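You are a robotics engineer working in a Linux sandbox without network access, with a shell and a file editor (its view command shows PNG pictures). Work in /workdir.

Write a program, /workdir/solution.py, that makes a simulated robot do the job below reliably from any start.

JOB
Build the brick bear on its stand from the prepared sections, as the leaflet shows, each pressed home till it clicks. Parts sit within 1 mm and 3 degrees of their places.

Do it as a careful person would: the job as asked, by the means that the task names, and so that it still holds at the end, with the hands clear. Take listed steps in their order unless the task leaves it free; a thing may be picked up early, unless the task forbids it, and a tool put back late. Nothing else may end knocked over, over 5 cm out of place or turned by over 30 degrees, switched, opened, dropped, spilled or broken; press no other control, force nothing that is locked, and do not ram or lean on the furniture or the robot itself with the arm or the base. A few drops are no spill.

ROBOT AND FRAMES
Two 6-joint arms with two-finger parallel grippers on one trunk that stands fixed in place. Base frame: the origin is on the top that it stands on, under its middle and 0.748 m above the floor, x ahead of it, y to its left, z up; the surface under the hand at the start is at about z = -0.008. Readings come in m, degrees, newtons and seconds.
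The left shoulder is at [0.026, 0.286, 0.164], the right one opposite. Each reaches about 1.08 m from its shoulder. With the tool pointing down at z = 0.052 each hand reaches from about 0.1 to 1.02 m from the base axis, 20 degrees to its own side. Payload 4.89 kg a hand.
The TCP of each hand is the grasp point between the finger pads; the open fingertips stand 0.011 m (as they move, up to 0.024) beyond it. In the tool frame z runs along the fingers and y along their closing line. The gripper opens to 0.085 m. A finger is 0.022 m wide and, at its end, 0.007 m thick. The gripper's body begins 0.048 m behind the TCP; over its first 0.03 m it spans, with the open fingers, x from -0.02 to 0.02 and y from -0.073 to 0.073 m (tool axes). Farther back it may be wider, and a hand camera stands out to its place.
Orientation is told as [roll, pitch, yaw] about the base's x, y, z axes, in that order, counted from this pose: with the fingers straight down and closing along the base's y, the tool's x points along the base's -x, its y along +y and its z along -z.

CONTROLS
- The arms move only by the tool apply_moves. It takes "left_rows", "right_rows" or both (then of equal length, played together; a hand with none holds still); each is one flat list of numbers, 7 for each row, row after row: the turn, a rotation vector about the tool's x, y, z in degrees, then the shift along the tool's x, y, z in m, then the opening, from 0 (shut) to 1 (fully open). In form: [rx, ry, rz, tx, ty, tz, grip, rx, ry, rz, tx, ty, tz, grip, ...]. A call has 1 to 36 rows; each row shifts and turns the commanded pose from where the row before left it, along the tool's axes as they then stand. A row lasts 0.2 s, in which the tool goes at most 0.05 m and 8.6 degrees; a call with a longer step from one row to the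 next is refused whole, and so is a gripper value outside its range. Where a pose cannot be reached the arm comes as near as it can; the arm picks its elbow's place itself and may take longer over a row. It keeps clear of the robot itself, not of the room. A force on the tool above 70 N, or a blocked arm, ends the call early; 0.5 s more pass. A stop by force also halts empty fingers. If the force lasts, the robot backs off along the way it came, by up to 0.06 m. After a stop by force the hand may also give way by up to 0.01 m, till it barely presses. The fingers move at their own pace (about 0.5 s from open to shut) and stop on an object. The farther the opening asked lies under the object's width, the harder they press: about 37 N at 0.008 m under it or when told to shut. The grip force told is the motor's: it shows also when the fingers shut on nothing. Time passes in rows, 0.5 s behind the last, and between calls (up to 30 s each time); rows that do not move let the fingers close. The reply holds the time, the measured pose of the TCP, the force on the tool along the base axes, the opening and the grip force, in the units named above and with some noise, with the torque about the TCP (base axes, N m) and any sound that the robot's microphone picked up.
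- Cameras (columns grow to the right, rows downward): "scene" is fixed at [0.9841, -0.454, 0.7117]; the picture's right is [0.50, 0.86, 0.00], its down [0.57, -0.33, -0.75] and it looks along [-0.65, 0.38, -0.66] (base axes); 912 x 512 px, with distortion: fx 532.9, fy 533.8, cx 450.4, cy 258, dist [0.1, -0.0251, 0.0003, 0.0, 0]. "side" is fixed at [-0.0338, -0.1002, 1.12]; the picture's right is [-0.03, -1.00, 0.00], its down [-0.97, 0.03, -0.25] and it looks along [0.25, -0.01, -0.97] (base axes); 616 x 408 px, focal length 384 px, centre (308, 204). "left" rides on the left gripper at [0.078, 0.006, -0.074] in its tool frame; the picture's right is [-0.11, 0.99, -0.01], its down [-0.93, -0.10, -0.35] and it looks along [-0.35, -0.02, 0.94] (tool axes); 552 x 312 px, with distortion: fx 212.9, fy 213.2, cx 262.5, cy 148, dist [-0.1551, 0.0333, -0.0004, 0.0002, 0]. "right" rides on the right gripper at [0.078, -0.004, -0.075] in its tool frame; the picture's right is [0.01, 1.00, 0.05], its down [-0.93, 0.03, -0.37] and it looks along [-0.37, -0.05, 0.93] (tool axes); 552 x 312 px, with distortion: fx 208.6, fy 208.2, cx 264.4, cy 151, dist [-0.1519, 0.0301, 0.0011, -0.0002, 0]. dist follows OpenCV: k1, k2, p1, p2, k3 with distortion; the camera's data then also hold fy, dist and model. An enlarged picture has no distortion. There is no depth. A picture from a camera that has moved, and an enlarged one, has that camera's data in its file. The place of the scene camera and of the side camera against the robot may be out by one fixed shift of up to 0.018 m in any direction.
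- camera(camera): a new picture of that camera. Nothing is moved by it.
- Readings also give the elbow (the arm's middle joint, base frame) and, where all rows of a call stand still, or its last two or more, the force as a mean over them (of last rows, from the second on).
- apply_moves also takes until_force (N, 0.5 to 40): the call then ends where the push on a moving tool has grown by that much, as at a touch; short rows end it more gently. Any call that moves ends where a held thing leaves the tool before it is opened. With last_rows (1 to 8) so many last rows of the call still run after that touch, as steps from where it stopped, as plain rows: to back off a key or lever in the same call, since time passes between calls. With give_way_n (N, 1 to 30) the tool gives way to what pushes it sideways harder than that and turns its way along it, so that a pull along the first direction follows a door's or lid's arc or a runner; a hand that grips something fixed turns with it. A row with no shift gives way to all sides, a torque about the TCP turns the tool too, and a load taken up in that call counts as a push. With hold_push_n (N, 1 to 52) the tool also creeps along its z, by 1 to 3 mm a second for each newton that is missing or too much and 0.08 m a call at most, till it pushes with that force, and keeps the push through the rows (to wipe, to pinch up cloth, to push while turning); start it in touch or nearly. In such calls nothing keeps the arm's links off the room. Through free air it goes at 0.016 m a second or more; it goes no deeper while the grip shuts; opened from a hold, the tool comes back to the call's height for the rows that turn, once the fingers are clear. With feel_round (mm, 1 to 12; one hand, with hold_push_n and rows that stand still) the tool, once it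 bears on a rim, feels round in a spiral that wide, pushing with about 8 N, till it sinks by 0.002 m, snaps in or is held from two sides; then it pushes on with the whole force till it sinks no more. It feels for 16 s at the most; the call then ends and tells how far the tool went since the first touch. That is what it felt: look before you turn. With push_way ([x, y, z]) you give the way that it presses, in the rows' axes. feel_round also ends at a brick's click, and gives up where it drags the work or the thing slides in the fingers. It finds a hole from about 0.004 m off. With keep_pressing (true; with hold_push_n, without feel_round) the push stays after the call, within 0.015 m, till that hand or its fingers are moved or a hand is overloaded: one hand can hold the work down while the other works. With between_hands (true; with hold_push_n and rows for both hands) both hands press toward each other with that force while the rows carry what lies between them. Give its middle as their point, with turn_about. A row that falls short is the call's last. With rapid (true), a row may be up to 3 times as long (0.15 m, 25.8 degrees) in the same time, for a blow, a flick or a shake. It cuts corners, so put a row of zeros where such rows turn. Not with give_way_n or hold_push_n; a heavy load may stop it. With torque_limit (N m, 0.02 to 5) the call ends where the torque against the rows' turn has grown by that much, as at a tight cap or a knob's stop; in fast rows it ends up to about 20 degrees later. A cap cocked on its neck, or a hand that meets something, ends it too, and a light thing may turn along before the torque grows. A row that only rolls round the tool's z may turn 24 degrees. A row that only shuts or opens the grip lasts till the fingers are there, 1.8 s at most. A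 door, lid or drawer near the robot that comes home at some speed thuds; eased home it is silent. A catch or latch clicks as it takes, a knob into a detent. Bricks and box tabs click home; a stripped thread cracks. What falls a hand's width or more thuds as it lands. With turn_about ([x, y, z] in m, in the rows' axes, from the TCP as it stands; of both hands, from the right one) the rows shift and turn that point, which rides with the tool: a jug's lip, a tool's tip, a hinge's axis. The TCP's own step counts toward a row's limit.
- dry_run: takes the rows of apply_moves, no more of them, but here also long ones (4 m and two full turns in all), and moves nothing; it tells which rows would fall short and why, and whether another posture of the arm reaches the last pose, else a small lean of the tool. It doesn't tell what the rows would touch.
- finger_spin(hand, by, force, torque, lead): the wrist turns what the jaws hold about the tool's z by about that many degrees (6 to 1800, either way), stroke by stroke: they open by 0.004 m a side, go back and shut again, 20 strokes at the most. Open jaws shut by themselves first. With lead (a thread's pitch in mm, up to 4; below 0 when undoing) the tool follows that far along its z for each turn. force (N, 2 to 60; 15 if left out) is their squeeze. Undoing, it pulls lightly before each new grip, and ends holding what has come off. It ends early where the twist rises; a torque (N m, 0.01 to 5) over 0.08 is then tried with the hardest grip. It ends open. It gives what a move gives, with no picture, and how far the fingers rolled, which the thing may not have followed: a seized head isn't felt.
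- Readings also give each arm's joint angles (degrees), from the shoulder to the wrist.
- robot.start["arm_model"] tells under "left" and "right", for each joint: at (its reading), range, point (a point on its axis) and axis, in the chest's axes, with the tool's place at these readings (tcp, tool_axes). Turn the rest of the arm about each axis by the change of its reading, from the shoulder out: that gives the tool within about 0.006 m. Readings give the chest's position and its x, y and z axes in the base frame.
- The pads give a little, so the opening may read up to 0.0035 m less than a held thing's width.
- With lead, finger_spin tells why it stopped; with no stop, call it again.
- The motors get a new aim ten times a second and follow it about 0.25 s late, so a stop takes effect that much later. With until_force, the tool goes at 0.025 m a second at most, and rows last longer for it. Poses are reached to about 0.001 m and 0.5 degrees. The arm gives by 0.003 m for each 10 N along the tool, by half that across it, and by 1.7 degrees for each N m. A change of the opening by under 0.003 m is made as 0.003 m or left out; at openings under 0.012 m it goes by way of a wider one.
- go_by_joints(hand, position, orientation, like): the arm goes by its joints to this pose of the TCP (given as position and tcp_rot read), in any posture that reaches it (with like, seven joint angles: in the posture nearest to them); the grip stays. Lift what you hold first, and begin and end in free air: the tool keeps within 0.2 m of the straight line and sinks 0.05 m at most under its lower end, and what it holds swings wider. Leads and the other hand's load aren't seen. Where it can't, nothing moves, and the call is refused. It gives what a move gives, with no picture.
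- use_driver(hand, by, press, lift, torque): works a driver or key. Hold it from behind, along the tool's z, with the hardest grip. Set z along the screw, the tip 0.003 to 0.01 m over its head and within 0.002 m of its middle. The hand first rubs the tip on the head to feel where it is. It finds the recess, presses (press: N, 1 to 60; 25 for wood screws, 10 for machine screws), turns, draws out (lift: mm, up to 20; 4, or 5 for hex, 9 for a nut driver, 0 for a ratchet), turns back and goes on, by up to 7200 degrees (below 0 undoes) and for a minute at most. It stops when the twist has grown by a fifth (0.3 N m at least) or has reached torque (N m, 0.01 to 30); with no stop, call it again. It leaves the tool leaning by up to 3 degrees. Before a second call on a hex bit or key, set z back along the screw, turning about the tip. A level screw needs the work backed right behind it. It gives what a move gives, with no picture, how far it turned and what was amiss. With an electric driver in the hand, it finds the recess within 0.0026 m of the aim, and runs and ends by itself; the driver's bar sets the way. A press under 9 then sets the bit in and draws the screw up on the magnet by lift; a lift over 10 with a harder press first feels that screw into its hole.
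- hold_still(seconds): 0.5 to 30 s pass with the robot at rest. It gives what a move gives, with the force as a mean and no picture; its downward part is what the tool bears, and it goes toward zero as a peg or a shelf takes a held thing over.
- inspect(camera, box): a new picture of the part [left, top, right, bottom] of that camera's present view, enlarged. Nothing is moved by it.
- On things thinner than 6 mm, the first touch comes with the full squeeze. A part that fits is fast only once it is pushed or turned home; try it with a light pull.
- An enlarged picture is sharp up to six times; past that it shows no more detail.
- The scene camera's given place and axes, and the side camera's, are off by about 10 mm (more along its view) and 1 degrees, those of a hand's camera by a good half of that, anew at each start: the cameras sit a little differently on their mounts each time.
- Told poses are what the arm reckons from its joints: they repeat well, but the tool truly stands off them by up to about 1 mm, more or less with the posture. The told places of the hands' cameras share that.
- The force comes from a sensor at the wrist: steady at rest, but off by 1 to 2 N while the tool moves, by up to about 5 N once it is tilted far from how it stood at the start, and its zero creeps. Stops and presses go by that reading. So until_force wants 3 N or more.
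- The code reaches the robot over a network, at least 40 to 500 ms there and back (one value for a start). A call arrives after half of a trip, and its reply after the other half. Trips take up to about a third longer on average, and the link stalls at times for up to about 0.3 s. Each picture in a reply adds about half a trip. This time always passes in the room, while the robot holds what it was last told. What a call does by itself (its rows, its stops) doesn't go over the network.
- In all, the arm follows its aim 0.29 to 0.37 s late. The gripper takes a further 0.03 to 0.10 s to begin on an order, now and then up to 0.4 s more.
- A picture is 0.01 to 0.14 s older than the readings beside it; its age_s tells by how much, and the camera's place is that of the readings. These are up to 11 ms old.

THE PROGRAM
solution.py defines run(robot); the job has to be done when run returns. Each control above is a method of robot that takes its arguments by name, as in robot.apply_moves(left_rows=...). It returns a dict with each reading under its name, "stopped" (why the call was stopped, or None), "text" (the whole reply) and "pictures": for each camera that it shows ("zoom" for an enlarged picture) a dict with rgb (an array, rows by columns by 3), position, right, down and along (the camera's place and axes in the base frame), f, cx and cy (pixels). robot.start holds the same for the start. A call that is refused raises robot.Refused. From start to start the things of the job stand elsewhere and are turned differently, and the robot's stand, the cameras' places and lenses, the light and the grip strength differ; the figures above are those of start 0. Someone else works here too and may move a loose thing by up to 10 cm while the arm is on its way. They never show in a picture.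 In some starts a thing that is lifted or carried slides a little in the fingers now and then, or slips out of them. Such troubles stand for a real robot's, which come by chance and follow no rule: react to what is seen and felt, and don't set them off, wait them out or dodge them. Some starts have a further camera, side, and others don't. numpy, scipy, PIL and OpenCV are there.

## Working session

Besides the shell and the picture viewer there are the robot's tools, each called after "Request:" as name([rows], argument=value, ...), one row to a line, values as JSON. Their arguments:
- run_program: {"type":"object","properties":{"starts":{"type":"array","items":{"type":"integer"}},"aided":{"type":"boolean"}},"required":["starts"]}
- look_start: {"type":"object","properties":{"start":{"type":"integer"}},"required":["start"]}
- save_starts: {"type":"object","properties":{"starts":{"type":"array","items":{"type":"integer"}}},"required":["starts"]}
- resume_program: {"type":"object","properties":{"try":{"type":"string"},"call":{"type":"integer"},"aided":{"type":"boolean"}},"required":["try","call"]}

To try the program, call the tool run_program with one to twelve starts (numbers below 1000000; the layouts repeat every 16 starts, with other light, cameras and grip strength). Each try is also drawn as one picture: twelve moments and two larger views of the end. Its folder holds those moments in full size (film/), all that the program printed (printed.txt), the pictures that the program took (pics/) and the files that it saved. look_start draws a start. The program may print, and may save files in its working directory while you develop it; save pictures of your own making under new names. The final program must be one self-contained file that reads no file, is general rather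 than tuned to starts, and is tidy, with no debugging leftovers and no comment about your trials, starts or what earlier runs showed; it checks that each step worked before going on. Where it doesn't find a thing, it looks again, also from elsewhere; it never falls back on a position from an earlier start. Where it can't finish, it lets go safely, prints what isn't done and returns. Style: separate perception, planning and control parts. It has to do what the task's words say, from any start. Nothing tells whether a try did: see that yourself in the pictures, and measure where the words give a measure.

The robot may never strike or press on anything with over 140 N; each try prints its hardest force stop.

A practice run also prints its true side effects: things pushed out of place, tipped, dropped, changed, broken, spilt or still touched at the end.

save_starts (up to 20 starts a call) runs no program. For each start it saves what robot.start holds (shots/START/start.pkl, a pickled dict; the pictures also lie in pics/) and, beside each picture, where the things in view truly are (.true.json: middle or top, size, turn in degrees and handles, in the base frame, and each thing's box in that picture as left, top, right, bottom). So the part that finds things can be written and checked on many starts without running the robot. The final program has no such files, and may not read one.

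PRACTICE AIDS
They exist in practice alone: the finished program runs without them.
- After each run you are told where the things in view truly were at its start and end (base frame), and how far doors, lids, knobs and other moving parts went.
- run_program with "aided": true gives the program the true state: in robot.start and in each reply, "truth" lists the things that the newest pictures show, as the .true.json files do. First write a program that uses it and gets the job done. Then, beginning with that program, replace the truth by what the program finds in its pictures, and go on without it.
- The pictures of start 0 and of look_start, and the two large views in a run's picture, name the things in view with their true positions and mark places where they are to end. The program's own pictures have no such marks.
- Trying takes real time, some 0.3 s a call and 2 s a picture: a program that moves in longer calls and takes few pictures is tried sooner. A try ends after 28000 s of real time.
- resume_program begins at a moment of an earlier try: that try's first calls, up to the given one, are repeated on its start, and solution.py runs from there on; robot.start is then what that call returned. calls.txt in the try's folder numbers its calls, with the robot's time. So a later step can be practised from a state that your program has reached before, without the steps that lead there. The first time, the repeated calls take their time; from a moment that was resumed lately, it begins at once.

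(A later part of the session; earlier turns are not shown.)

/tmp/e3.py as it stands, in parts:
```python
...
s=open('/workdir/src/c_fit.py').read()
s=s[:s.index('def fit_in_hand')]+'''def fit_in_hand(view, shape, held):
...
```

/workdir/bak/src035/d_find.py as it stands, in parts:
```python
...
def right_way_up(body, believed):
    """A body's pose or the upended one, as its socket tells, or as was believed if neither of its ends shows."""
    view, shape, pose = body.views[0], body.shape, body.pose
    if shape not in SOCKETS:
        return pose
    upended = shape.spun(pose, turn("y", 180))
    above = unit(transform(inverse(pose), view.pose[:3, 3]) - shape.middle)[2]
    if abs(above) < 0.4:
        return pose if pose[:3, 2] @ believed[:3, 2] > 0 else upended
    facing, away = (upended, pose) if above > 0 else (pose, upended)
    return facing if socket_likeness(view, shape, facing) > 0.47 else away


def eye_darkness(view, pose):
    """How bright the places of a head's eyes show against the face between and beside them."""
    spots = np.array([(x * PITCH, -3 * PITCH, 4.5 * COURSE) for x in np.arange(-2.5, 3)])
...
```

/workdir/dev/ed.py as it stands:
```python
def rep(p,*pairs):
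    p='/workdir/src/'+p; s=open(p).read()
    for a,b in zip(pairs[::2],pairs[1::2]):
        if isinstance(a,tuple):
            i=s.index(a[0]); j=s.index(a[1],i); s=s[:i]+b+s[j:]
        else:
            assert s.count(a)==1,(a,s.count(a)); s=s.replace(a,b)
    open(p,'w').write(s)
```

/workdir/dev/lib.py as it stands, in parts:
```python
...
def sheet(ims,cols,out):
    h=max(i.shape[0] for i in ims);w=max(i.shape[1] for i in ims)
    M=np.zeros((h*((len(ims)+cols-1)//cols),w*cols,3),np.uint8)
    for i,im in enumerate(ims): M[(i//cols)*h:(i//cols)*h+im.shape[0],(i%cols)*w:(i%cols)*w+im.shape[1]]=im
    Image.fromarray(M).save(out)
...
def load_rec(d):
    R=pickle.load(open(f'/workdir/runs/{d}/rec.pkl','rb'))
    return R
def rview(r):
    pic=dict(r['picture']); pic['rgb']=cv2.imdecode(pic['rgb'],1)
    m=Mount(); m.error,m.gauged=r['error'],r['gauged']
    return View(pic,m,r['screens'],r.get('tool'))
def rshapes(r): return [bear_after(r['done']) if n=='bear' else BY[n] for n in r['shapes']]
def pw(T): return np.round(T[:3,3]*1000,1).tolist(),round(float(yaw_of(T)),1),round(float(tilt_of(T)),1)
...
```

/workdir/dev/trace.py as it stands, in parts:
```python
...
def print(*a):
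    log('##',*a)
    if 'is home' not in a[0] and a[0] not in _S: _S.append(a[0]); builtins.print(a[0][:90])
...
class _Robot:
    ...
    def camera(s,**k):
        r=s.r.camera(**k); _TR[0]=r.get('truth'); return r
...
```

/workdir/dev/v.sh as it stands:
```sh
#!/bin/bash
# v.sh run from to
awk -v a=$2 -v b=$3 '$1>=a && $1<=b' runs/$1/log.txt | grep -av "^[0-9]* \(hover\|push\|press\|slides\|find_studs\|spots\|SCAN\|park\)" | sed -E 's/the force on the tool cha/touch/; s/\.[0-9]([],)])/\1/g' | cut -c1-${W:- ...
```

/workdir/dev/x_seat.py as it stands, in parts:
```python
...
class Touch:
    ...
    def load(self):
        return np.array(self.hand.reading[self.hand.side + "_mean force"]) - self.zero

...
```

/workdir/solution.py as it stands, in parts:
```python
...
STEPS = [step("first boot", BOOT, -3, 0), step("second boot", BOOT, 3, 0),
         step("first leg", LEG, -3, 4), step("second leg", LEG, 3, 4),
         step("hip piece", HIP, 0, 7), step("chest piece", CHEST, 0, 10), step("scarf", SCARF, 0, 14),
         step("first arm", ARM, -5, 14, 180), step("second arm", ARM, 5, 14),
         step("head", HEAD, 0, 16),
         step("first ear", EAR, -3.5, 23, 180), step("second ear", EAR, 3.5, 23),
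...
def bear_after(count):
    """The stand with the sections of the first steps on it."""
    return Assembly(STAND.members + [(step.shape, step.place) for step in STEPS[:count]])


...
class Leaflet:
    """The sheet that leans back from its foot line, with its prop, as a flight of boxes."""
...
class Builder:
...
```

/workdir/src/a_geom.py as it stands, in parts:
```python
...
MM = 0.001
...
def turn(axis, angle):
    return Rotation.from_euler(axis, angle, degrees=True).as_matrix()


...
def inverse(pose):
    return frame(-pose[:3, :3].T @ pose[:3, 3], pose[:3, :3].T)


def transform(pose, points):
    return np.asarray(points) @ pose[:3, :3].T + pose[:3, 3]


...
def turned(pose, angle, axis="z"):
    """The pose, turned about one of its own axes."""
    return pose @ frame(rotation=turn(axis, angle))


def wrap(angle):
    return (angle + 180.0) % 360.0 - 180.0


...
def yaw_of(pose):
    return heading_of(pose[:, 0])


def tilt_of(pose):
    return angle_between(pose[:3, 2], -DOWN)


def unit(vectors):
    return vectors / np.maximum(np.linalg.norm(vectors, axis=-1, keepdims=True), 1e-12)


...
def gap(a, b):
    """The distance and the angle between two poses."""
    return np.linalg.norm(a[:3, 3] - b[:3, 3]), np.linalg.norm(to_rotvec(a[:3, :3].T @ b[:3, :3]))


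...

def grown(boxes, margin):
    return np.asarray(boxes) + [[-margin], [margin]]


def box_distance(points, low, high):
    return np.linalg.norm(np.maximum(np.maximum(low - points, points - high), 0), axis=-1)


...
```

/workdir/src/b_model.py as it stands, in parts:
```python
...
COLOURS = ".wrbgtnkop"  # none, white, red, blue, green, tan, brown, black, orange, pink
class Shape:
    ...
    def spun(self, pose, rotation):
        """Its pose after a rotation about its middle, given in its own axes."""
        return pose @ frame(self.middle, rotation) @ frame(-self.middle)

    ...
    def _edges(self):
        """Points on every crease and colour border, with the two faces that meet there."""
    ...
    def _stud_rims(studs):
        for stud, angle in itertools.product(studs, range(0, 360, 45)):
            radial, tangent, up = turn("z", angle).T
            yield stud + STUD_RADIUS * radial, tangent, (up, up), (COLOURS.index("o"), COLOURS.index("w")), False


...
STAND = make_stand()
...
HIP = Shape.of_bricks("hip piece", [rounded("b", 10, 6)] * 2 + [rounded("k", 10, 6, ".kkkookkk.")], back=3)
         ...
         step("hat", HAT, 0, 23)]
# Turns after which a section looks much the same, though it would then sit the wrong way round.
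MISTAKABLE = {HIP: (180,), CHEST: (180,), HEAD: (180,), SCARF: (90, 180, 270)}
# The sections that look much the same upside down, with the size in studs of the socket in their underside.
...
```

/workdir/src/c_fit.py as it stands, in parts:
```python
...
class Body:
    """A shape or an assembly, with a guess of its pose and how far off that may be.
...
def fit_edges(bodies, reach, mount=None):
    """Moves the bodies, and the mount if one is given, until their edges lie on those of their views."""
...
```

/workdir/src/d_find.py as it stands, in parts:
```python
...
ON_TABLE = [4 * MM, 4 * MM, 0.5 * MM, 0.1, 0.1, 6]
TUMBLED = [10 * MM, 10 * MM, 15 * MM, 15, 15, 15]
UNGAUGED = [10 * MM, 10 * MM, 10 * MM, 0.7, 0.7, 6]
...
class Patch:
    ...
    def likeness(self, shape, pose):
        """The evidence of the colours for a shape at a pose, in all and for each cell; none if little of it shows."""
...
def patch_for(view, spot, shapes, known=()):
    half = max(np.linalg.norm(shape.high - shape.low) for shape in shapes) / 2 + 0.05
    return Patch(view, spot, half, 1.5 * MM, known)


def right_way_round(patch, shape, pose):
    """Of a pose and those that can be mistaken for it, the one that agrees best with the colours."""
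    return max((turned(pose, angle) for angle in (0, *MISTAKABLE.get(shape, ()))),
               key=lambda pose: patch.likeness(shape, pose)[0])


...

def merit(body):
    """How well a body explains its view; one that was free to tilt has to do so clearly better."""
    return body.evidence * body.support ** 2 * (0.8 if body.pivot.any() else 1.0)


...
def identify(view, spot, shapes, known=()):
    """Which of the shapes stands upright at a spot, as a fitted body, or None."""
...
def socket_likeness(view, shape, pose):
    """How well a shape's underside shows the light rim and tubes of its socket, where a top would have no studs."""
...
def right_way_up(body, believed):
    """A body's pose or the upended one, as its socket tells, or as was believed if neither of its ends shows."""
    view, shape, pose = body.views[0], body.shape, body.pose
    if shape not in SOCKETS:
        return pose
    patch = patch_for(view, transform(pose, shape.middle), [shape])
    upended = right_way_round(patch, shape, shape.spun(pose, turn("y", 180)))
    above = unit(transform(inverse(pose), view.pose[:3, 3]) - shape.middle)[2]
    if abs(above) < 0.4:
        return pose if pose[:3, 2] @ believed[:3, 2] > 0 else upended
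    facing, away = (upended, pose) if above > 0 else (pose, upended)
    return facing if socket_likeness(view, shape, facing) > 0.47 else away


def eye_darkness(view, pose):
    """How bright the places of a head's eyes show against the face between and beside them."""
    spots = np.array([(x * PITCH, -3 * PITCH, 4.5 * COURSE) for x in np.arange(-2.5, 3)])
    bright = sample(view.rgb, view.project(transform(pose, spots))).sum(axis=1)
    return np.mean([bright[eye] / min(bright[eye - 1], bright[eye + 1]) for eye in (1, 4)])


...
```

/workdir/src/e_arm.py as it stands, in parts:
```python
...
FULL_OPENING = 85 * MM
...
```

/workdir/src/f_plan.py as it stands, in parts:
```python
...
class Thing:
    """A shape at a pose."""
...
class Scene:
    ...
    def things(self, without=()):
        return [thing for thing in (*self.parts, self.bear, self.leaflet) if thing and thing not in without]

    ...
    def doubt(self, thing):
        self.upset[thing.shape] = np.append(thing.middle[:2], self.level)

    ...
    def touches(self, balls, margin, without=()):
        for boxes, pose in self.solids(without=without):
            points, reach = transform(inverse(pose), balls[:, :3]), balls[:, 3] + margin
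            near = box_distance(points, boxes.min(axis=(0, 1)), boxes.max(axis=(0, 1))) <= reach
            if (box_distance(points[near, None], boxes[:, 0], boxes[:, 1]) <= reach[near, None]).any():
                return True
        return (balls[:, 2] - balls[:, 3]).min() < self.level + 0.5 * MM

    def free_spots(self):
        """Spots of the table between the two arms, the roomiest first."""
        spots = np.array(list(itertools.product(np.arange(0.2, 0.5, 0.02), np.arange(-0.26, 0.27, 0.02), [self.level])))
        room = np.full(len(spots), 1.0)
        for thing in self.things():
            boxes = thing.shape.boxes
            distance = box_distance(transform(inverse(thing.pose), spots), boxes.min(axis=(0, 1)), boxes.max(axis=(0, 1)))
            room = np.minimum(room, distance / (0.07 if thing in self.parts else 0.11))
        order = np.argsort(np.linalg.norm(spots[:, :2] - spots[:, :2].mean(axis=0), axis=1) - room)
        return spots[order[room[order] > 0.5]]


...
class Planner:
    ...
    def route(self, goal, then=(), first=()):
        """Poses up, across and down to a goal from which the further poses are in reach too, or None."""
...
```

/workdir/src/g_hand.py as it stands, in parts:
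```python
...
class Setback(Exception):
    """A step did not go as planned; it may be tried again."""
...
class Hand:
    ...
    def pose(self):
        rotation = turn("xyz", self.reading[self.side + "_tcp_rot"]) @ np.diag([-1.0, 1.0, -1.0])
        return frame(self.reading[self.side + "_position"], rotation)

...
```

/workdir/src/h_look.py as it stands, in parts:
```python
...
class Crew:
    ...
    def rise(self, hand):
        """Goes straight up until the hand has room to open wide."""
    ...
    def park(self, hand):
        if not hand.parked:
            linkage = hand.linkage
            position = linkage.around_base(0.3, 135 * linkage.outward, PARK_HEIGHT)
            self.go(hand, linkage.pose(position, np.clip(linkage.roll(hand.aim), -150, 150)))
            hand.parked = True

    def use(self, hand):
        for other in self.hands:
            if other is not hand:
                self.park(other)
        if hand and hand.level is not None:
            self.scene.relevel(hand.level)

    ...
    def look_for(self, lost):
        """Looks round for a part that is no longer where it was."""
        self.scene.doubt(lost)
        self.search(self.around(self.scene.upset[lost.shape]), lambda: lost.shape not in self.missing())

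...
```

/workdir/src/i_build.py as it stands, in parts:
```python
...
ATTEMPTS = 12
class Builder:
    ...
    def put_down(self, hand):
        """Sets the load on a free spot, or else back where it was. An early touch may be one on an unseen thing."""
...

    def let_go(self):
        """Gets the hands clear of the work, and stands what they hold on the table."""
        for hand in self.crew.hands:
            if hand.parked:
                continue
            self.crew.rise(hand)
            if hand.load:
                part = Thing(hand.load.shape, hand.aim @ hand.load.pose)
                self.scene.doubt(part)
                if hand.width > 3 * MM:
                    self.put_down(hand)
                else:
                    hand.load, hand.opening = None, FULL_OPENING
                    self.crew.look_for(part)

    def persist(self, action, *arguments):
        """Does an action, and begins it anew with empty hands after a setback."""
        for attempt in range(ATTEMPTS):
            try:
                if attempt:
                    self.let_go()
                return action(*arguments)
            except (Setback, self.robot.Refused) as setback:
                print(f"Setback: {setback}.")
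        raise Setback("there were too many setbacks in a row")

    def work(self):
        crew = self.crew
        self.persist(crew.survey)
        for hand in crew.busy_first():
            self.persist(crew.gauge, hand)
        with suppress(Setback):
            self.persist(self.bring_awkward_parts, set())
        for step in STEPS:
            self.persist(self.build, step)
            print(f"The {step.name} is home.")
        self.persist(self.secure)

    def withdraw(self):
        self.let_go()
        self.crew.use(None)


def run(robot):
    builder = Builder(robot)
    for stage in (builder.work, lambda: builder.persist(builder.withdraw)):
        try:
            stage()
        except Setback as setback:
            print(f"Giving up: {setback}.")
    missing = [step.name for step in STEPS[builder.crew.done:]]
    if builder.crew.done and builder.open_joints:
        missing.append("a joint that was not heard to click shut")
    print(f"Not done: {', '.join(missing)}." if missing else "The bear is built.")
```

View /tmp/r.png

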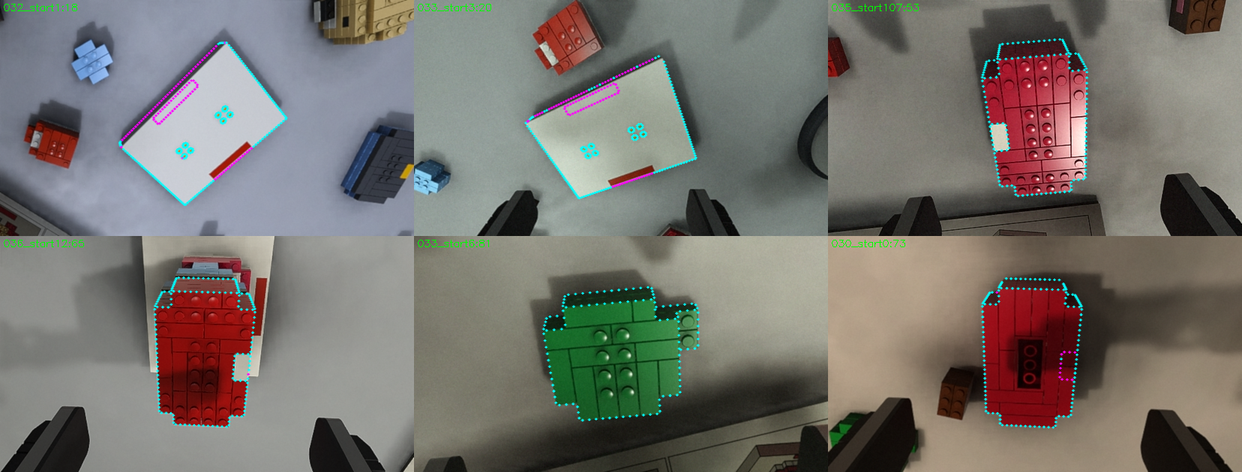

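```bash
cd /workdir && grep -n "MISTAKABLE\|SOCKETS" src/*.py; sed -n 10,50p src/b_model.py | grep -n "def \|symmetry"; cat > /tmp/e.py <<'E'
exec(open('/workdir/dev/ed.py').read())
rep('d_find.py',('def right_way_round(','def merit('),'''def fit_in_patch(patch, shape, pose, spread, reach=4 * MM, **options):
    """Fits a shape by its edges, and notes how well the colours agree."""
    body = fit_edges([Body(shape, pose, spread, [patch.view], **options)], reach)
    body.evidence, body.likeness = patch.likeness(shape, body.pose)
    return body


def fit_on_table(patch, shape, pose):
    """Fits a shape that lies level; an upright one is turned the way round that explains the view best."""
    spread = ON_TABLE if patch.view.mount.gauged else UNGAUGED
    bodies = [fit_in_patch(patch, shape, pose, spread)]
    if tilt_of(pose) < 20:
        bodies += [fit_in_patch(patch, shape, turned(bodies[0].pose, angle), spread, 2 * MM)
                   for angle in MISTAKABLE.get(shape.members[0][0], ())]
    return max(bodies, key=lambda body: body.likeness + 3 * body.support)


def fit_freely(patch, shape, pose):
    return fit_in_patch(patch, shape, pose, TUMBLED, pivot=shape.middle)


''',('    patch = patch_for(view, transform(pose, shape.middle), [shape])','def eye_darkness'),'''    upended = shape.spun(pose, turn("y", 180))
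    above = unit(transform(inverse(pose), view.pose[:3, 3]) - shape.middle)[2]
    if abs(above) < 0.4:
        right = pose[:3, 2] @ believed[:3, 2] > 0
    else:
        right = (socket_likeness(view, shape, upended if above > 0 else pose) > 0.47) == (above < 0)
    return pose if right else fit_on_table(patch_for(view, pose[:3, 3], [shape]), shape, upended).pose


''')
rep('b_model.py','''# Turns after which a section looks much the same, though it would then sit the wrong way round.
MISTAKABLE = {HIP''','''# Turns after which a shape looks much the same, though it would then stand the wrong way round.
MISTAKABLE = {STAND: (180,), HIP''')
rep('i_build.py',('    def let_go(self):','    def work('),'''    def let_go(self):
        """Gets the hands clear of the work, and stands what they hold on the table."""
        for hand in self.crew.hands:
            self.crew.get_clear(hand)
            if hand.load:
                part = Thing(hand.load.shape, hand.aim @ hand.load.pose)
                self.scene.doubt(part)
                if hand.width > 3 * MM:
                    self.put_down(hand)
                else:
                    hand.load, hand.opening = None, FULL_OPENING
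                    self.crew.look_for(part)

    def persist(self, action, *arguments):
        """Does an action with empty hands, and begins it anew after a setback."""
        for _ in range(ATTEMPTS):
            try:
                self.let_go()
                return action(*arguments)
            except (Setback, self.robot.Refused) as setback:
                print(f"Setback: {setback}.")
        raise Setback("there were too many setbacks in a row")

''',('    def withdraw(self):','def run('),'''    def withdraw(self):
        self.persist(self.crew.use, None)


''','lambda: builder.persist(builder.withdraw)','builder.withdraw')
rep('h_look.py','''    def use(self, hand):''','''    def get_clear(self, hand):
        """Goes up from the work, or else all the way out by another route."""
        if not hand.parked:
            try:
                self.rise(hand)
            except Setback:
                self.park(hand)

    def use(self, hand):''')
E
python3 /tmp/e.py; cat > dev/t_reid.py <<'E'
import sys
exec(open('/workdir/dev/lib.py').read())
from multiprocessing import Pool
def one(d):
    out=[];n=0;T=0
    for i,r in enumerate(load_rec(d)):
        if r['kind']=='id' and not r['fallen']:
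            v=rview(r); t=time.time(); b=identify(v,r['spot'],rshapes(r)); T+=time.time()-t; o=r['result']; n+=1
            if bool(b)!=bool(o) or b and (b.shape.name!=o[0] or gap(b.pose,o[1])[0]>.006 or abs(wrap((yaw_of(b.pose)-yaw_of(o[1]))*b.shape.symmetry))>20):
                out.append((i,v.mount.gauged,o and (o[0],pw(o[1])[:2],'%.2f %.2f'%o[2:]),b and (b.shape.name,pw(b.pose)[:2],'%.2f %.2f'%(b.support,b.likeness))))
    return d,n,T,out
if __name__=='__main__':
    for d,n,T,out in Pool(2).imap(one,[x.split('/')[-1] for x in sys.argv[1:]]):
        print(d,n,round(T))
        for o in out: print('   ',*o)
E
OMP_NUM_THREADS=1 python3 dev/t_reid.py runs/035* runs/032_start1 runs/033_start3
```

```text
src/b_model.py:199:MISTAKABLE = {HIP: (180,), CHEST: (180,), HEAD: (180,), SCARF: (90, 180, 270)}
src/b_model.py:201:SOCKETS = {LEG: (2, 2), CHEST: (4, 2), SCARF: (4, 2), EAR: (3, 2)}
src/d_find.py:135:    return max((turned(pose, angle) for angle in (0, *MISTAKABLE.get(shape, ()))),
src/d_find.py:249:    half = np.array(SOCKETS[shape]) * PITCH / 2
src/d_find.py:263:    if shape not in SOCKETS:
4:    def __init__(self, name, cells, lines, symmetry=1, bevel=0.15 * MM, studs=()):
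5:        self.name, self.symmetry, self.sharp = name, symmetry, bevel < 0.25 * MM
21:    def of_bricks(cls, name, courses, back, symmetry=1):
28:        return cls(name, cells, lines, symmetry)
31:    def skin(self):
35:    def levers(self):
41:    def footings(self):
035_start100 47 17
035_start101 41 19
    71 True ('head', ([173.6, 85.9, -7.2], -98.7), '0.77 2.97') ('head', ([173.6, 85.9, -7.2], 81.3), '0.83 2.98')
035_start102 46 20
    62 True ('head', ([398.2, 213.5, -5.4], 2.5), '0.72 2.24') ('head', ([398.2, 213.5, -5.5], -177.5), '0.76 2.22')
035_start103 47 20
    62 True ('head', ([435.9, -38.7, -3.8], -55.2), '0.74 2.55') ('head', ([435.9, -38.7, -3.8], 124.8), '0.79 2.53')
035_start104 53 25
    30 False None ('bear', ([191.4, -129.3, -16.7], 129.3), '0.56 2.22')
035_start105 53 25
    1 False ('head', ([303.5, 55.4, -3.1], 173.4), '0.75 3.01') ('head', ([303.6, 55.7, -2.7], -6.6), '0.78 2.95')
035_start106 54 27
035_start107 48 22
035_start96 47 22
    27 False None ('bear', ([250.2, -102.3, -15.3], -91.0), '0.52 2.08')
    65 True ('head', ([409.5, 60.0, -8.2], 75.0), '0.77 2.85') ('head', ([409.5, 60.0, -8.2], -105.0), '0.85 2.90')
035_start97 46 21
    13 False ('head', ([164.9, -39.4, -9.8], 54.0), '0.81 2.98') ('head', ([165.0, -39.4, -9.4], -126.0), '0.83 3.01')
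035_start98 40 16
    1 False ('head', ([410.8, -10.8, -2.9], -89.1), '0.69 3.08') ('head', ([410.8, -10.8, -3.0], 90.9), '0.70 3.07')
035_start99 47 22
    2 False ('head', ([472.3, 162.3, -9.9], -71.6), '0.68 2.91') ('head', ([472.1, 162.2, -10.0], 108.4), '0.72 2.80')
    30 False None ('bear', ([193.0, -126.5, -10.4], 168.5), '0.63 2.21')
032_start1 42 20
    11 False ('head', ([167.9, -36.7, -4.6], 54.2), '0.75 3.00') ('head', ([168.0, -36.8, -4.3], -125.8), '0.79 2.98')
    18 False ('bear', ([324.0, -63.3, 8.0], -7.7), '0.54 2.53') ('bear', ([324.0, -63.3, 8.0], 172.3), '0.63 2.88')
033_start3 105 66
    20 False ('bear', ([195.0, -128.8, -7.8], -11.2), '0.59 2.05') ('bear', ([195.0, -128.8, -7.8], 168.8), '0.72 2.40')
```

```bash
cd /workdir; n=$(grep -an "did not go home" runs/036_start12/log.txt | head -1 | cut -d: -f1); sed -n "$((n-30)),$((n))p" runs/036_start12/log.txt | cut -c1-100 | awk 'NR<4 || NR>8'; t=$(sed -n ${n}p runs/036_start12/log.txt | cut -d' ' -f1); W=120 dev/v.sh 036_start12 $t $((t+130)) | head -20
```

```text
918 push [0.06 0.65 1.4 ] [ 0.01 -0.07 -0.29] [0.23 0.05 2.32]
919 push [0.06 0.65 1.4 ] [-0.09 0.03 -0.29] [1.13 0.63 6.3 ]
921 push [0.06 0.65 1.4 ] [-0.09 0.03 -0.29] [1.79 1.02 8.99]
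930 push [-0.02 -0.65 0.8 ] [ 0.01 0.13 -0.39] [ 0.58 2.19 17.06]
932 push [-0.01 -0.55 0.4 ] [-0.09 0.23 -0.29] [ 0.16 0.38 17.63]
933 push [-0.12 -0.64 0.3 ] [-0.19 0.13 -0.29] [ 0.82 0.72 20.39]
935 press [-0.14 -0.74 0.3 ] [ 0.01 -0.07 -0.29] [0.41 0.45 3.9 ]
935 INSERTED True
936 TAMP
942 hover [0.32 0.18 5.1 ] [-0. -0.2 -0.24] [ 0.23 -0.57 -0.24]
945 hover [ 0.45 -0.34 3.7 ] [0.1 0.2 0.06] [0.34 0.51 0.15]
946 hover [ 0.45 -0.34 3.7 ] [0.1 0.2 0.06] [0.38 0.51 0.28]
948 push [ 0.44 -0.44 2.6 ] [0.1 0.2 0.06] [0.09 0.05 0.12]
950 push [ 0.13 -0.5 1.6 ] [0.1 0.2 0.06] [ 0.01 -0.1 0.16]
951 push [ 0.13 -0.5 1.5 ] [0.1 0.1 0.06] [0.4 0.13 2.42]
953 push [ 0.13 -0.5 1.5 ] [0.1 0.1 0.06] [1.53 0.96 7.57]
954 push [ 0.18 -0.81 1.4 ] [-0. 0.3 0.06] [-0.53 1.42 12.03]
956 push [ 0.21 -0.61 1.4 ] [-0.1 0.3 0.06] [ 0.03 0.59 16.6 ]
958 push [ 0.21 -0.61 1.4 ] [-0.1 0.4 0.06] [ 0.51 0.54 19.5 ]
959 push [ 0.2 -0.71 1.3 ] [-0.1 0.3 0.06] [ 1.49 1.06 24.53]
961 push [ 0.18 -0.81 1.3 ] [-0.1 0.3 0.06] [ 2.77 2.12 29.69]
962 push [ 0.1 -0.7 1.2] [-0.3 0.4 0.06] [ 3.17 0.15 34.3 ]
964 press [ 0.08 -0.8 1.5 ] [0.1 0.1 0.06] [ 0.37 -0.11 4.4 ]
965 TAMPED False 0
968 SECTION (np.float64(0.9078026427460352), (np.float64(0.001427132411320028), np.float64(0.4703941
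968 ## Setback: the chest piece did not go home.
968 SECTION (np.float64(0.9078026427460352), (np.float64(0.001427132411320028), np.float64(0.4703941054955215)))
968 ## Setback: the chest piece did not go home.
969 STEP chest piece
969 PICK left chest piece ([293, 8, 80], 97, 0) roll -38 lean 0 0
971 id 65 [299, -43] 1 1 ('chest piece', ([293, 8, 80], 97, 0), '0.92 2.89') true d1 t1
971 socket 0.05 179
984 inhand 66 [0.32 0.12 0.05 0.02 0.13 0.06]
984 putplan (([360, -160, 23], 90), 0, 0)
995 ! left row 18 touch None [0.5 0.4 0] [360, -160, 22]
998 PUT left ([360, -160, -0], 89, 0)
998 PICK left chest piece ([360, -160, -0], 89, 0) roll -39 lean 0 2
1001 id 67 [360, -167] 1 1 ('chest piece', ([360, -160, -0], 89, 0), '0.93 3.17') true d1 t0
1001 socket -0.01 180
1015 inhand 68 [ 0.18 0.11 -0.17 0.01 0.1 0.06]
1018 bear [ 0.19 -0.36 -0.02 0. -0. 0.02] 0.92
1021 inhand 69 [ 0.05 0.03 -0.04 0.01 -0.01 -0.02]
1065 ! left None click [-1.05 1.07 17.89]
1067 INSERTED True
1069 TAMP
1098 TAMPED True 1
```

```bash
cd /workdir && t=$(grep -a "no hand can take" runs/036_start15/log.txt | head -1 | cut -d' ' -f1); W=120 dev/v.sh 036_start15 $((t-90)) $((t+60)) | head -16; echo; t=$(grep -a "DROP ear" runs/036_start6/log.txt | tail -1 | cut -d' ' -f1); W=120 dev/v.sh 036_start6 $t $((t+120)) | head -14
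```

```text
1974 TAMPED True 1
1974 ## The head is home.
1974 STEP first ear
1974 PICK left ear ([166, -211, -0], 38, 0) roll -73 lean 0 2
1984 id 86 [162, -214] 1 0 ('ear', ([167, -209, -0], 38, 0), '0.84 2.91') true d1 t0
1994 DROP ear [313, -312, 243] thud
1999 ## Setback: dropped on purpose.
2009 id 89 [316, -312] 3 1 ('ear', ([318, -305, 7], -75, 36), '0.82 2.63') true d7 t0
2009 socket 0.03 144
2009 id 90 [368, 578] 3 0 None
2009 STEP first ear
2032 dry r 26 row 24: the arm would meet the robot's body; short b
2032 dry r 27 row 24: the arm would meet the robot's body; short b
2032 dry r 27 row 23: the arm would meet the robot's body; short b
2032 dry r 29 row 25: the arm would meet the robot's body; short b
2032 dry r 31 row 27: the arm would meet the robot's body; short b

1968 DROP ear [403, 326, 114] None
1972 ## Setback: dropped on purpose.
1982 id 114 [-80, 328] 3 1 None
1982 id 115 [-80, 578] 3 1 None
1997 id 117 [371, 321] 3 1 None
1997 id 118 [693, 345] 3 1 ('ear', ([688, 351, 6], 162, 90), '0.82 2.64') true d1 t90
1997 socket 0.31 90
1997 id 119 [100, -580] 3 0 None
1997 STEP second ear
2025 id 121 [681, 341] 3 1 ('ear', ([688, 351, 6], 134, 90), '0.87 2.76') true d0 t90
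2025 ## Setback: no hand can take the ear to its seat.
2030 STEP second ear
2053 id 123 [681, 341] 3 1 ('ear', ([688, 351, 6], 140, 90), '0.86 2.84') true d0 t90
2053 ## Setback: no hand can take the ear to its seat.
```

```bash
cd /workdir && cat > dev/resume.py <<'E'
"""resume.py run snap_index 'extra python (b = builder)' -> appended harness that restores a snapshot and works on"""
import sys,glob,pickle,base64
f=sorted(glob.glob(f'/workdir/runs/{sys.argv[1]}/snap_*.pkl'),key=lambda f:int(f.split('_')[-1][:-4]))[int(sys.argv[2])]
print(f'''
import base64
_SN=pickle.loads(base64.b64decode({base64.b64encode(open(f,'rb').read())!r}))
_init=Builder.__init__
def _restore(b,robot):
    class R:
        start=dict(robot.start,arm_model=_SN['arm_model']); Refused=robot.Refused
        def __getattr__(s,k): return getattr(robot,k)
    R.start['pictures']={{c:robot.camera(camera=c)['pictures'][c] for c in('left','right','scene')}}
    _init(b,R()); S=_SN; sc=b.scene; sc.level=S['level']; b.crew.done=S['done']; BY={{s.shape.name:s.shape for s in STEPS}}
    sc.parts=[Thing(BY[n],p) for n,p in S['parts']]; sc.bear=Thing(bear_after(S['done']),S['bear'])
    sc.leaflet=Thing(Leaflet(S['leaflet'][0][0,1,0]*2),S['leaflet'][1])
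    for h,x in zip(b.crew.hands,S['hands']):
        h.level=x['level']; h.mount.error,h.mount.gauged=x['error'],True; h.parked=h.aim[2,3]>0.52
    {sys.argv[3]}
def _work(b):
    for step in STEPS[b.crew.done:]: b.persist(b.build,step); print(f"The {{step.name}} is home.")
    b.persist(b.secure)
Builder.__init__=_restore; Builder.work=_work
''')
E
cat src/*.py dev/trace.py > solution.py; python3 dev/resume.py 036_start12 -1 'h=b.crew.hands[0]; h.opening=0; sc.parts=[]; h.load=Thing(HAT,inverse(h.pose)@frame((.1305,-.3465,sc.level),turn("z",103.5))); h.taken_at=h.pose; b.microphone.shut=11' >> solution.py
```

```text
(no output)
```

Request:
resume_program(try="036_start12", call=1219)

```text
start 12: the program ran to its end; ended at 2296 s after 241 calls; force stops 0; side effects: none; picture: runs/038_start12/film.png
truly, at the start (base frame, m): weighted stand middle [0.293, 0.008, 0.008], turned 98.0 degrees; brick bear boot middle [0.192, -0.254, 0.013], turned -41.0 degrees; brick bear boot middle [0.365, -0.163, 0.013], turned -14.0 degrees; brick bear leg middle [0.357, 0.356, 0.01], turned 33.0 degrees; brick bear leg middle [0.218, 0.352, 0.01], turned 25.0 degrees; brick bear hip piece middle [0.412, 0.022, 0.01], turned -44.0 degrees; brick bear chest piece middle [0.276, -0.148, 0.013], turned 125.0 degrees; brick bear scarf middle [0.467, 0.184, 0.007], turned -54.0 degrees; brick bear arm middle [0.515, 0.335, 0.019], turned 164.0 degrees; brick bear arm middle [0.127, 0.053, 0.019], turned -136.0 degrees; brick bear head middle [0.325, 0.285, 0.023], turned -7.0 degrees; brick bear ear middle [0.289, 0.15, 0.009], turned 114.0 degrees; brick bear ear middle [0.413, -0.3, 0.009], turned 121.0 degrees; brick bear hat middle [0.123, 0.25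, 0.012], turned -149.0 degrees; leaflet middle [0.638, 0.054, 0.14], turned -93.0 degrees
truly, at the end (base frame, m): weighted stand middle [0.292, 0.008, 0.008], turned 98.0 degrees; brick bear boot middle [0.297, 0.033, 0.029], turned 98.0 degrees; brick bear boot middle [0.304, -0.014, 0.029], turned 98.0 degrees; brick bear leg middle [0.289, 0.032, 0.051], turned 8.0 degrees; brick bear leg middle [0.296, -0.015, 0.051], turned -82.0 degrees; brick bear hip piece middle [0.293, 0.009, 0.071], turned 98.0 degrees; brick bear chest piece middle [0.293, 0.008, 0.093], turned 98.0 degrees; brick bear scarf middle [0.297, 0.009, 0.112], turned 98.0 degrees; brick bear arm middle [0.298, -0.031, 0.124], turned -82.0 degrees; brick bear arm middle [0.287, 0.048, 0.124], turned 98.0 degrees; brick bear head middle [0.297, 0.009, 0.141], turned 98.0 degrees; brick bear ear middle [0.297, -0.019, 0.172], turned 98.0 degrees; brick bear ear middle [0.289, 0.036, 0.172], turned 98.0 degrees; brick bear hat middle [0.293, 0.008, 0.175], turned -82.0 degrees
Not done: a joint that was not heard to click shut.
```

```bash
cd /workdir; W=110 dev/v.sh 038_start12 0 9999 | grep -v " dry " | head -50; grep -ac " dry " runs/038_start12/log.txt; grep -a -B2 TAMPED runs/038_start12/log.txt | grep push | cut -c1-90
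```

```text
1928 inhand 0 [-0.28 -0.89 -1.22 -3.38 -0.01 0.03]
1928 putplan (([340, -184, 28], 90), 38, 0)
1951 ! left row 18 touch None [2. 0.1 4] [340, -185, 27]
1954 PUT left ([340, -160, 0], 0, 0)
1954 STEP hat
1957 id 2 [315, -37] 2 0 ('bear', ([292, 8, -0], 98, 0), '0.73 2.18')
1957 id 3 [233, -580] 2 0 None
1966 TAMP
1997 TAMPED True 11
1999 TAMP
2031 TAMPED True 11
2034 TAMP
2066 TAMPED True 11
2066 PICK left hat ([340, -160, -0], 0, 0) roll -38 lean 0 2
2072 id 4 [340, -167] 1 1 ('hat', ([339, -160, -0], -179, 0), '0.79 2.38')
2086 inhand 5 [ 0.19 0.06 -0.02 0. -0.02 -0.05]
2088 bear [-0.91 -0.18 -0.49 0.02 -0.01 0.03] 0.81
2092 inhand 6 [ 0.03 0. 0.01 0. -0.03 -0.04]
2135 ! left None click [-0.32 -1.47 7.36]
2136 INSERTED True
2138 TAMP
2170 TAMPED True 1
2170 ## The hat is home.
2174 id 8 [298, -17] 1 0 ('bear', ([292, 8, -0], 98, 0), '0.78 1.96')
2174 id 9 [95, -580] 1 0 None
2183 TAMP
2215 TAMPED True 1
2217 TAMP
2248 TAMPED True 1
2251 TAMP
2283 TAMPED True 1
2296 ## Not done: a joint that was not heard to click shut.
2296 cpu 16.770587625
4
1994 push [ 0.36 0.5 -0.75] [-0.2 0.3 -0.1] [ 0.88 1.11 27.42]
2028 push [-0.82 -0.08 -0.94] [-0.1 0.3 -0.08] [ 1.67 1.18 28.05]
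2063 push [ 0.08 0.02 -0.9 ] [-0.5 0.7 0.22] [-0.11 0.22 33.07]
2167 push [-0.03 0.72 -0.2 ] [-0.3 0.4 -0.09] [ 1.38 -0.59 33.07]
2212 push [-0.31 -0.27 -0.62] [-0.4 0.5 -0.1] [ 1.98 -0.54 33.02]
2245 push [-0.6 0.22 -0.7 ] [-0.3 0.4 -0.03] [ 0.78 0.62 27.24]
2280 push [-0.71 -0.05 -0.74] [-0.3 0.4 -0.03] [ 1.71 0.96 28.17]
```

```bash
cd /workdir && cat src/a_geom.py | head -24; sed -n 1,128p src/b_model.py; awk 'length>120{print FILENAME":"FNR": "$0}' src/*.py; python3 -m pyflakes --version; python3 -m pycodestyle --version
```

```text
"""Builds the brick bear on its stand with two arms and their hand cameras.

The file has five parts: geometry, the model of the bear, perception, planning and control.
Lengths are in metres, angles in degrees, and poses are 4 x 4 matrices in the base frame.
"""
import itertools
from contextlib import suppress
from dataclasses import dataclass
from functools import cached_property, lru_cache

import cv2
import numpy as np
from scipy.spatial import ConvexHull
from scipy.spatial.transform import Rotation

MM = 0.001
DOWN = np.array([0, 0, -1.0])
NEIGHBOURS = np.array([way for way in itertools.product((-1, 0, 1), repeat=3) if any(way)])


# ======================================================================================
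# Geometry
# ======================================================================================


# ======================================================================================
# The bear, as the leaflet shows it
# ======================================================================================

PITCH, COURSE, STUD_HEIGHT, STUD_RADIUS = 8 * MM, 6.4 * MM, 1.7 * MM, 2.4 * MM
COLOURS = ".wrbgtnkop"  # none, white, red, blue, green, tan, brown, black, orange, pink


class Shape:
    """A solid of coloured cells. Its front faces -y and its origin lies in its underside."""

    def __init__(self, name, cells, lines, symmetry=1, bevel=0.15 * MM, studs=()):
        self.name, self.symmetry, self.sharp = name, symmetry, bevel < 0.25 * MM
        self.cells, self.lines, self.members = cells, lines, [(self, np.eye(4))]
        self.low = np.array([line[0] for line in lines])
        self.high = np.array([line[-1] for line in lines])
        self.middle = (self.low + self.high) / 2
        self.radius = np.linalg.norm(self.high - self.low) / 2
        self.boxes = self._boxes()
        self.corners = np.unique(box_corners(self.boxes), axis=0)
        self.faces, self.face_normals, self.face_colours = map(np.array, zip(*self._faces(studs)))
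        points, self.tangents, self.sides, self.side_colours, self.convex = map(
            np.array, zip(*self._edges(), *self._stud_rims(studs)))
        outward = self.sides.sum(axis=1)
        self.points = points - outward * np.where(self.convex, bevel, 0.0)[:, None]
        self.probes = points + 0.2 * MM * outward

    @classmethod
    def of_bricks(cls, name, courses, back, symmetry=1):
        """Courses run from the bottom up and their rows from the back (at y = back studs) to the front."""
        cells = np.array([[[COLOURS.index(c) for c in row] for row in course.split()[::-1]]
                          for course in courses]).T
        nx, ny, nz = cells.shape
        lines = [(np.arange(nx + 1) - nx / 2) * PITCH, (np.arange(ny + 1) - ny + back) * PITCH,
                 np.arange(nz + 1) * COURSE]
        return cls(name, cells, lines, symmetry)

    @cached_property
    def skin(self):
        return box_surfaces(self.boxes, 2 * MM)

    @cached_property
    def levers(self):
        """Its corners, as seen from its centre of mass."""
        cells = np.argwhere(self.cells)
        return self.corners - np.mean([self._node(index) for index in (*cells, *cells + 1)], axis=0)

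    @cached_property
    def footings(self):
        """The directions, in its own axes, that can point down while it lies at rest."""
        normals = unit(np.unique(np.round(ConvexHull(self.corners).equations[:, :3], 4), axis=0))
        return np.array([normal for normal in normals if (self.levers @ normal).max() - 1e-6
                         < (unit(normal + 0.1 * NEIGHBOURS) @ self.levers.T).max(axis=1).min()])

    def footing_from(self, down):
        """The footing that it tips onto when it is let go with the given direction pointing down."""
        return self.footings[np.argmax(self.footings @ down / (self.footings @ self.levers.T).max(axis=1))]

    def spun(self, pose, rotation):
        """Its pose after a rotation about its middle, given in its own axes."""
        return pose @ frame(self.middle, rotation) @ frame(-self.middle)

    def settled(self, pose, level):
        """Its pose once it has tipped onto a footing on the table."""
        axes = pose[:3, :3]
        pose = self.spun(pose, axes.T @ tipping(axes @ self.footing_from(DOWN @ axes)) @ axes)
        return raised(pose, level - transform(pose, self.corners)[:, 2].min())

    def _colour(self, index):
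        inside = all(0 <= i < n for i, n in zip(index, self.cells.shape))
        return self.cells[tuple(index)] if inside else 0

    def _node(self, index):
        return np.array([line[i] for line, i in zip(self.lines, index)])

    def _boxes(self):
        left, boxes = self.cells > 0, []
        while left.any():
            low = np.argwhere(left)[0]
            high = low + 1
            for axis in (2, 1, 0):
                while high[axis] < left.shape[axis]:
                    high[axis] += 1
                    if not self.cells[tuple(map(slice, low, high))].all():
                        high[axis] -= 1
                        break
            left[tuple(map(slice, low, high))] = False
            boxes.append((self._node(low), self._node(high)))
        return np.array(boxes)

    def _faces(self, studs):
        step = np.eye(3, dtype=int)
        for index, axis, sign in itertools.product(np.argwhere(self.cells), range(3), (-1, 1)):
            if not self._colour(index + sign * step[axis]):
                base, u, v = index + (sign > 0) * step[axis], step[axis - 1], step[axis - 2]
                yield [self._node(base + d) for d in (0, u, u + v, v)], sign * step[axis], self._colour(index)
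        for stud in studs:
            square = np.array([(-1, -1, 0), (1, -1, 0), (1, 1, 0), (-1, 1, 0)]) * 0.9 * STUD_RADIUS
            yield stud + square, step[2], COLOURS.index("o")

    def _edges(self):
        """Points on every crease and colour border, with the two faces that meet there."""
        step = np.eye(3, dtype=int)
        for axis in range(3):
            u, v = step[axis - 1], step[axis - 2]
            ring = [0 * u, -u, -u - v, -v]
            for node in map(np.array, np.ndindex(*(self.cells.shape + u + v))):
                colours = [self._colour(node + d) for d in ring]
                faces = [(ring[j % 4] - ring[i], colours[i]) for i in range(4) for j in (i - 1, i + 1)
                         if colours[i] and not colours[j % 4]]
                if len(faces) != 2:
                    continue
                normals, face_colours = zip(*faces)
                if (normals[0] == normals[1]).all() and face_colours[0] == face_colours[1]:
                    continue
                a, b = self._node(node), self._node(node + step[axis])
                count = int(np.linalg.norm(b - a) / (2.6 * MM))
                for k in range(count):
                    yield (a + (b - a) * (k + 0.5) / count, step[axis], normals, face_colours,
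                           np.count_nonzero(colours) == 1)

    @staticmethod
    def _stud_rims(studs):
        for stud, angle in itertools.product(studs, range(0, 360, 45)):
            radial, tangent, up = turn("z", angle).T
            yield stud + STUD_RADIUS * radial, tangent, (up, up), (COLOURS.index("o"), COLOURS.index("w")), False

src/d_find.py:309:     """The few spots near a given one where the view most clearly shows a shape's colours, other than on known things."""
src/f_plan.py:135:             distance = box_distance(transform(inverse(thing.pose), spots), boxes.min(axis=(0, 1)), boxes.max(axis=(0, 1)))
python3.13: No module named pyflakes
python3.13: No module named pycodestyle
```

```bash
cd /workdir && cat > /tmp/e.py <<'E'
exec(open('/workdir/dev/ed.py').read())
rep('d_find.py',"The few spots near a given one where the view most clearly shows a shape's colours, other than on known things.","The few spots near a given one that most clearly show a shape's colours, other than on known things.")
rep('f_plan.py','''            boxes = thing.shape.boxes
            distance = box_distance(transform(inverse(thing.pose), spots), boxes.min(axis=(0, 1)), boxes.max(axis=(0, 1)))
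''','''            distance = box_distance(transform(inverse(thing.pose), spots), *bounds(thing.shape.boxes))
''','box_distance(points, boxes.min(axis=(0, 1)), boxes.max(axis=(0, 1)))','box_distance(points, *bounds(boxes))')
rep('a_geom.py','def grown(','''def bounds(boxes):
    return boxes.min(axis=(0, 1)), boxes.max(axis=(0, 1))


def grown(''')
E
python3 /tmp/e.py; cat > dev/final.py <<'E'
import glob,ast,re,collections
s='\n\n\n'.join(open(f).read().strip('\n') for f in sorted(glob.glob('/workdir/src/*.py')))+'\n'
open('/workdir/solution.py','w').write(s)
t=ast.parse(s); words=collections.Counter(re.findall(r'\w+',s))
names={n.name for n in ast.walk(t) if isinstance(n,(ast.FunctionDef,ast.ClassDef))}|{n.id for n in ast.walk(t) if isinstance(n,ast.Name) and isinstance(n.ctx,ast.Store)}|{n.attr for n in ast.walk(t) if isinstance(n,ast.Attribute) and isinstance(n.ctx,ast.Store)}
print('once:',[n for n in names if words[n]<2])
for f in ast.walk(t):
    if isinstance(f,ast.FunctionDef):
        st={n.id for n in ast.walk(f) if isinstance(n,ast.Name) and isinstance(n.ctx,ast.Store)}|{a.arg for a in f.args.args}
        ld={n.id for n in ast.walk(f) if isinstance(n,ast.Name) and isinstance(n.ctx,ast.Load)}
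        if st-ld-{'_','self'}: print('unused in',f.name,st-ld-{'_','self'})
print(len(s.splitlines()),'lines, longest',max(map(len,s.splitlines())))
print(*[l.strip() for l in s.splitlines() if '#' in l and '====' not in l],sep='\n')
E
python3 dev/final.py; ls -d runs/006* runs/007*; python3 - <<'E'
import pickle
D=pickle.load(open(__import__('glob').glob('/workdir/runs/006*/data.pkl')[0],'rb')); print(type(D),len(D)); x=D[0] if isinstance(D,list) else list(D.items())[0]; print([ (type(y), list(y)[:12] if isinstance(y,dict) else str(y)[:40]) for y in (x if not isinstance(x,dict) else [x])])
E
```

```text
once: ['side_colours']
2206 lines, longest 120
# Geometry
# The bear, as the leaflet shows it
COLOURS = ".wrbgtnkop"  # none, white, red, blue, green, tan, brown, black, orange, pink
# Turns after which a shape looks much the same, though it would then stand the wrong way round.
# The sections that look much the same upside down, with the size in studs of the socket in their underside.
# Perception: pictures, and the fit of a shape's edges to them
# Perception: finding things on the table
# The bricks' colours as shares of the grey table's red, green and blue, in the order of COLOURS.
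# Planning: the arm's build and its ways
# Planning: what stands where, grasps and routes
LEANS = (0, 18, -18, 35, -35, 55)  # about the closing line; the camera allows less on its side
# Grasps from above: the turn of the closing line from the shape's y, the middle, the fingertips' height, the width.
# Where shut fingers press on a section if not on the studs in its middle: over the joint, where it overhangs.
# Control: one hand
# Control: moving about and looking
# Where the left hand looks over the table from, as x, y and the side its camera is on; the right mirrors them.
# The views that gauge a hand's camera: the wrist's roll, the height, and how far the hand stands to one side.
# Control: building
runs/006_start1
runs/006_start10
runs/006_start11
runs/006_start13
runs/006_start15
runs/006_start2
runs/006_start4
runs/006_start7
runs/007_start7
<class 'dict'> 3
[(<class 'str'>, 'pics'), (<class 'list'>, "[{'position': array([ 0.007 , -0.712 ,  ")]
```

```bash
cd /workdir && cat > /tmp/e.py <<'E'
exec(open('/workdir/dev/ed.py').read())
rep('b_model.py','''        points, self.tangents, self.sides, self.side_colours, self.convex = map(
            np.array, zip(*self._edges(), *self._stud_rims(studs)))
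''','''        points, self.tangents, self.sides, self.convex = map(np.array, zip(*self._edges(), *self._stud_rims(studs)))
''','''                    yield (a + (b - a) * (k + 0.5) / count, step[axis], normals, face_colours,
                           np.count_nonzero(colours) == 1)
''','''                    yield a + (b - a) * (k + 0.5) / count, step[axis], normals, np.count_nonzero(colours) == 1
''','(up, up), (COLOURS.index("o"), COLOURS.index("w")), False','(up, up), False')
E
python3 /tmp/e.py; python3 dev/final.py | head -3; python3 - <<'E'
exec(open('/workdir/dev/lib.py').read())
ims=[]
for f in sorted(glob.glob('/workdir/runs/006*/data.pkl')):
    D=pickle.load(open(f,'rb')); P=[p for p in D['pics'] if p.get('tag')=='leaflet']
    if P: ims.append(cv2.resize(np.asarray(P[-1]['rgb']),(440,248),interpolation=cv2.INTER_AREA))
print(len(ims)); sheet(ims,3,'/tmp/a.png')
E
```

```text
once: []
2204 lines, longest 120
# Geometry
8
```

View /tmp/a.png

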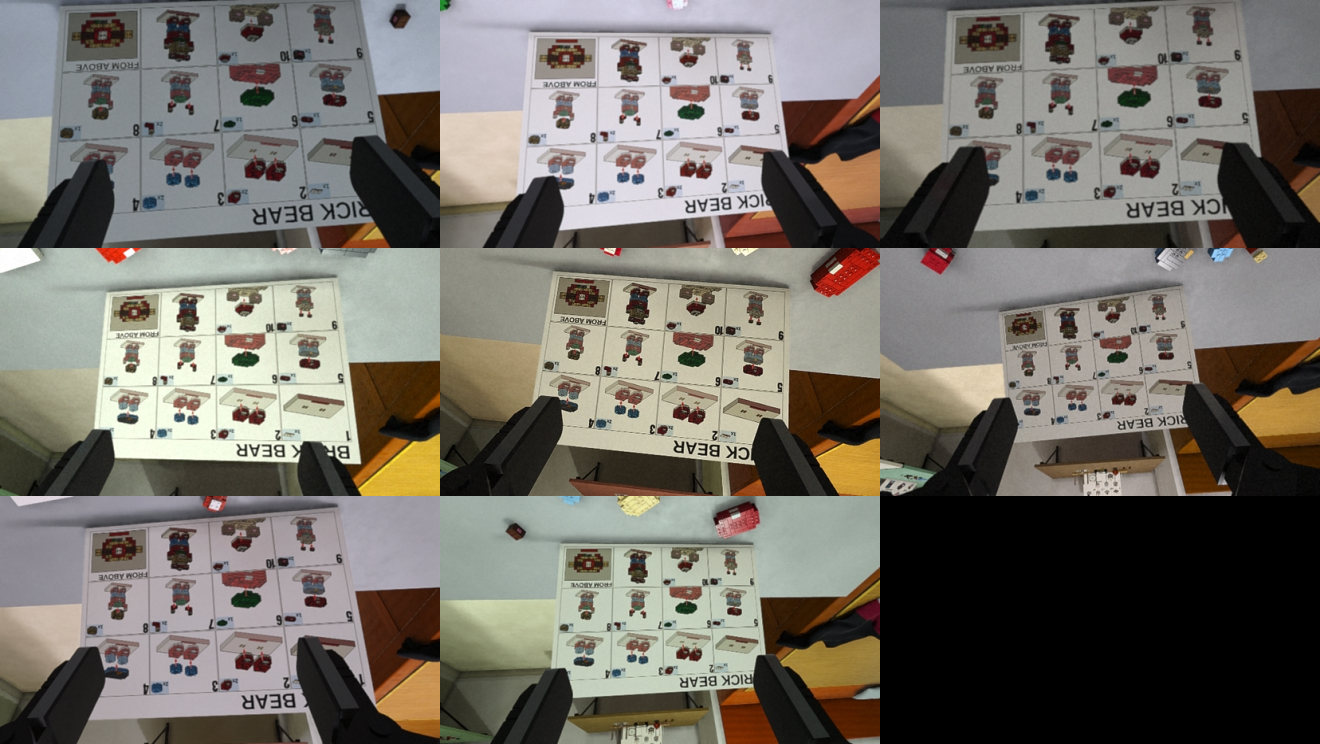

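```bash
cd /workdir && cat src/*.py dev/trace.py > solution.py && rm -rf bak/src039 && cp -r src bak/src039
```

```text
(no output)
```

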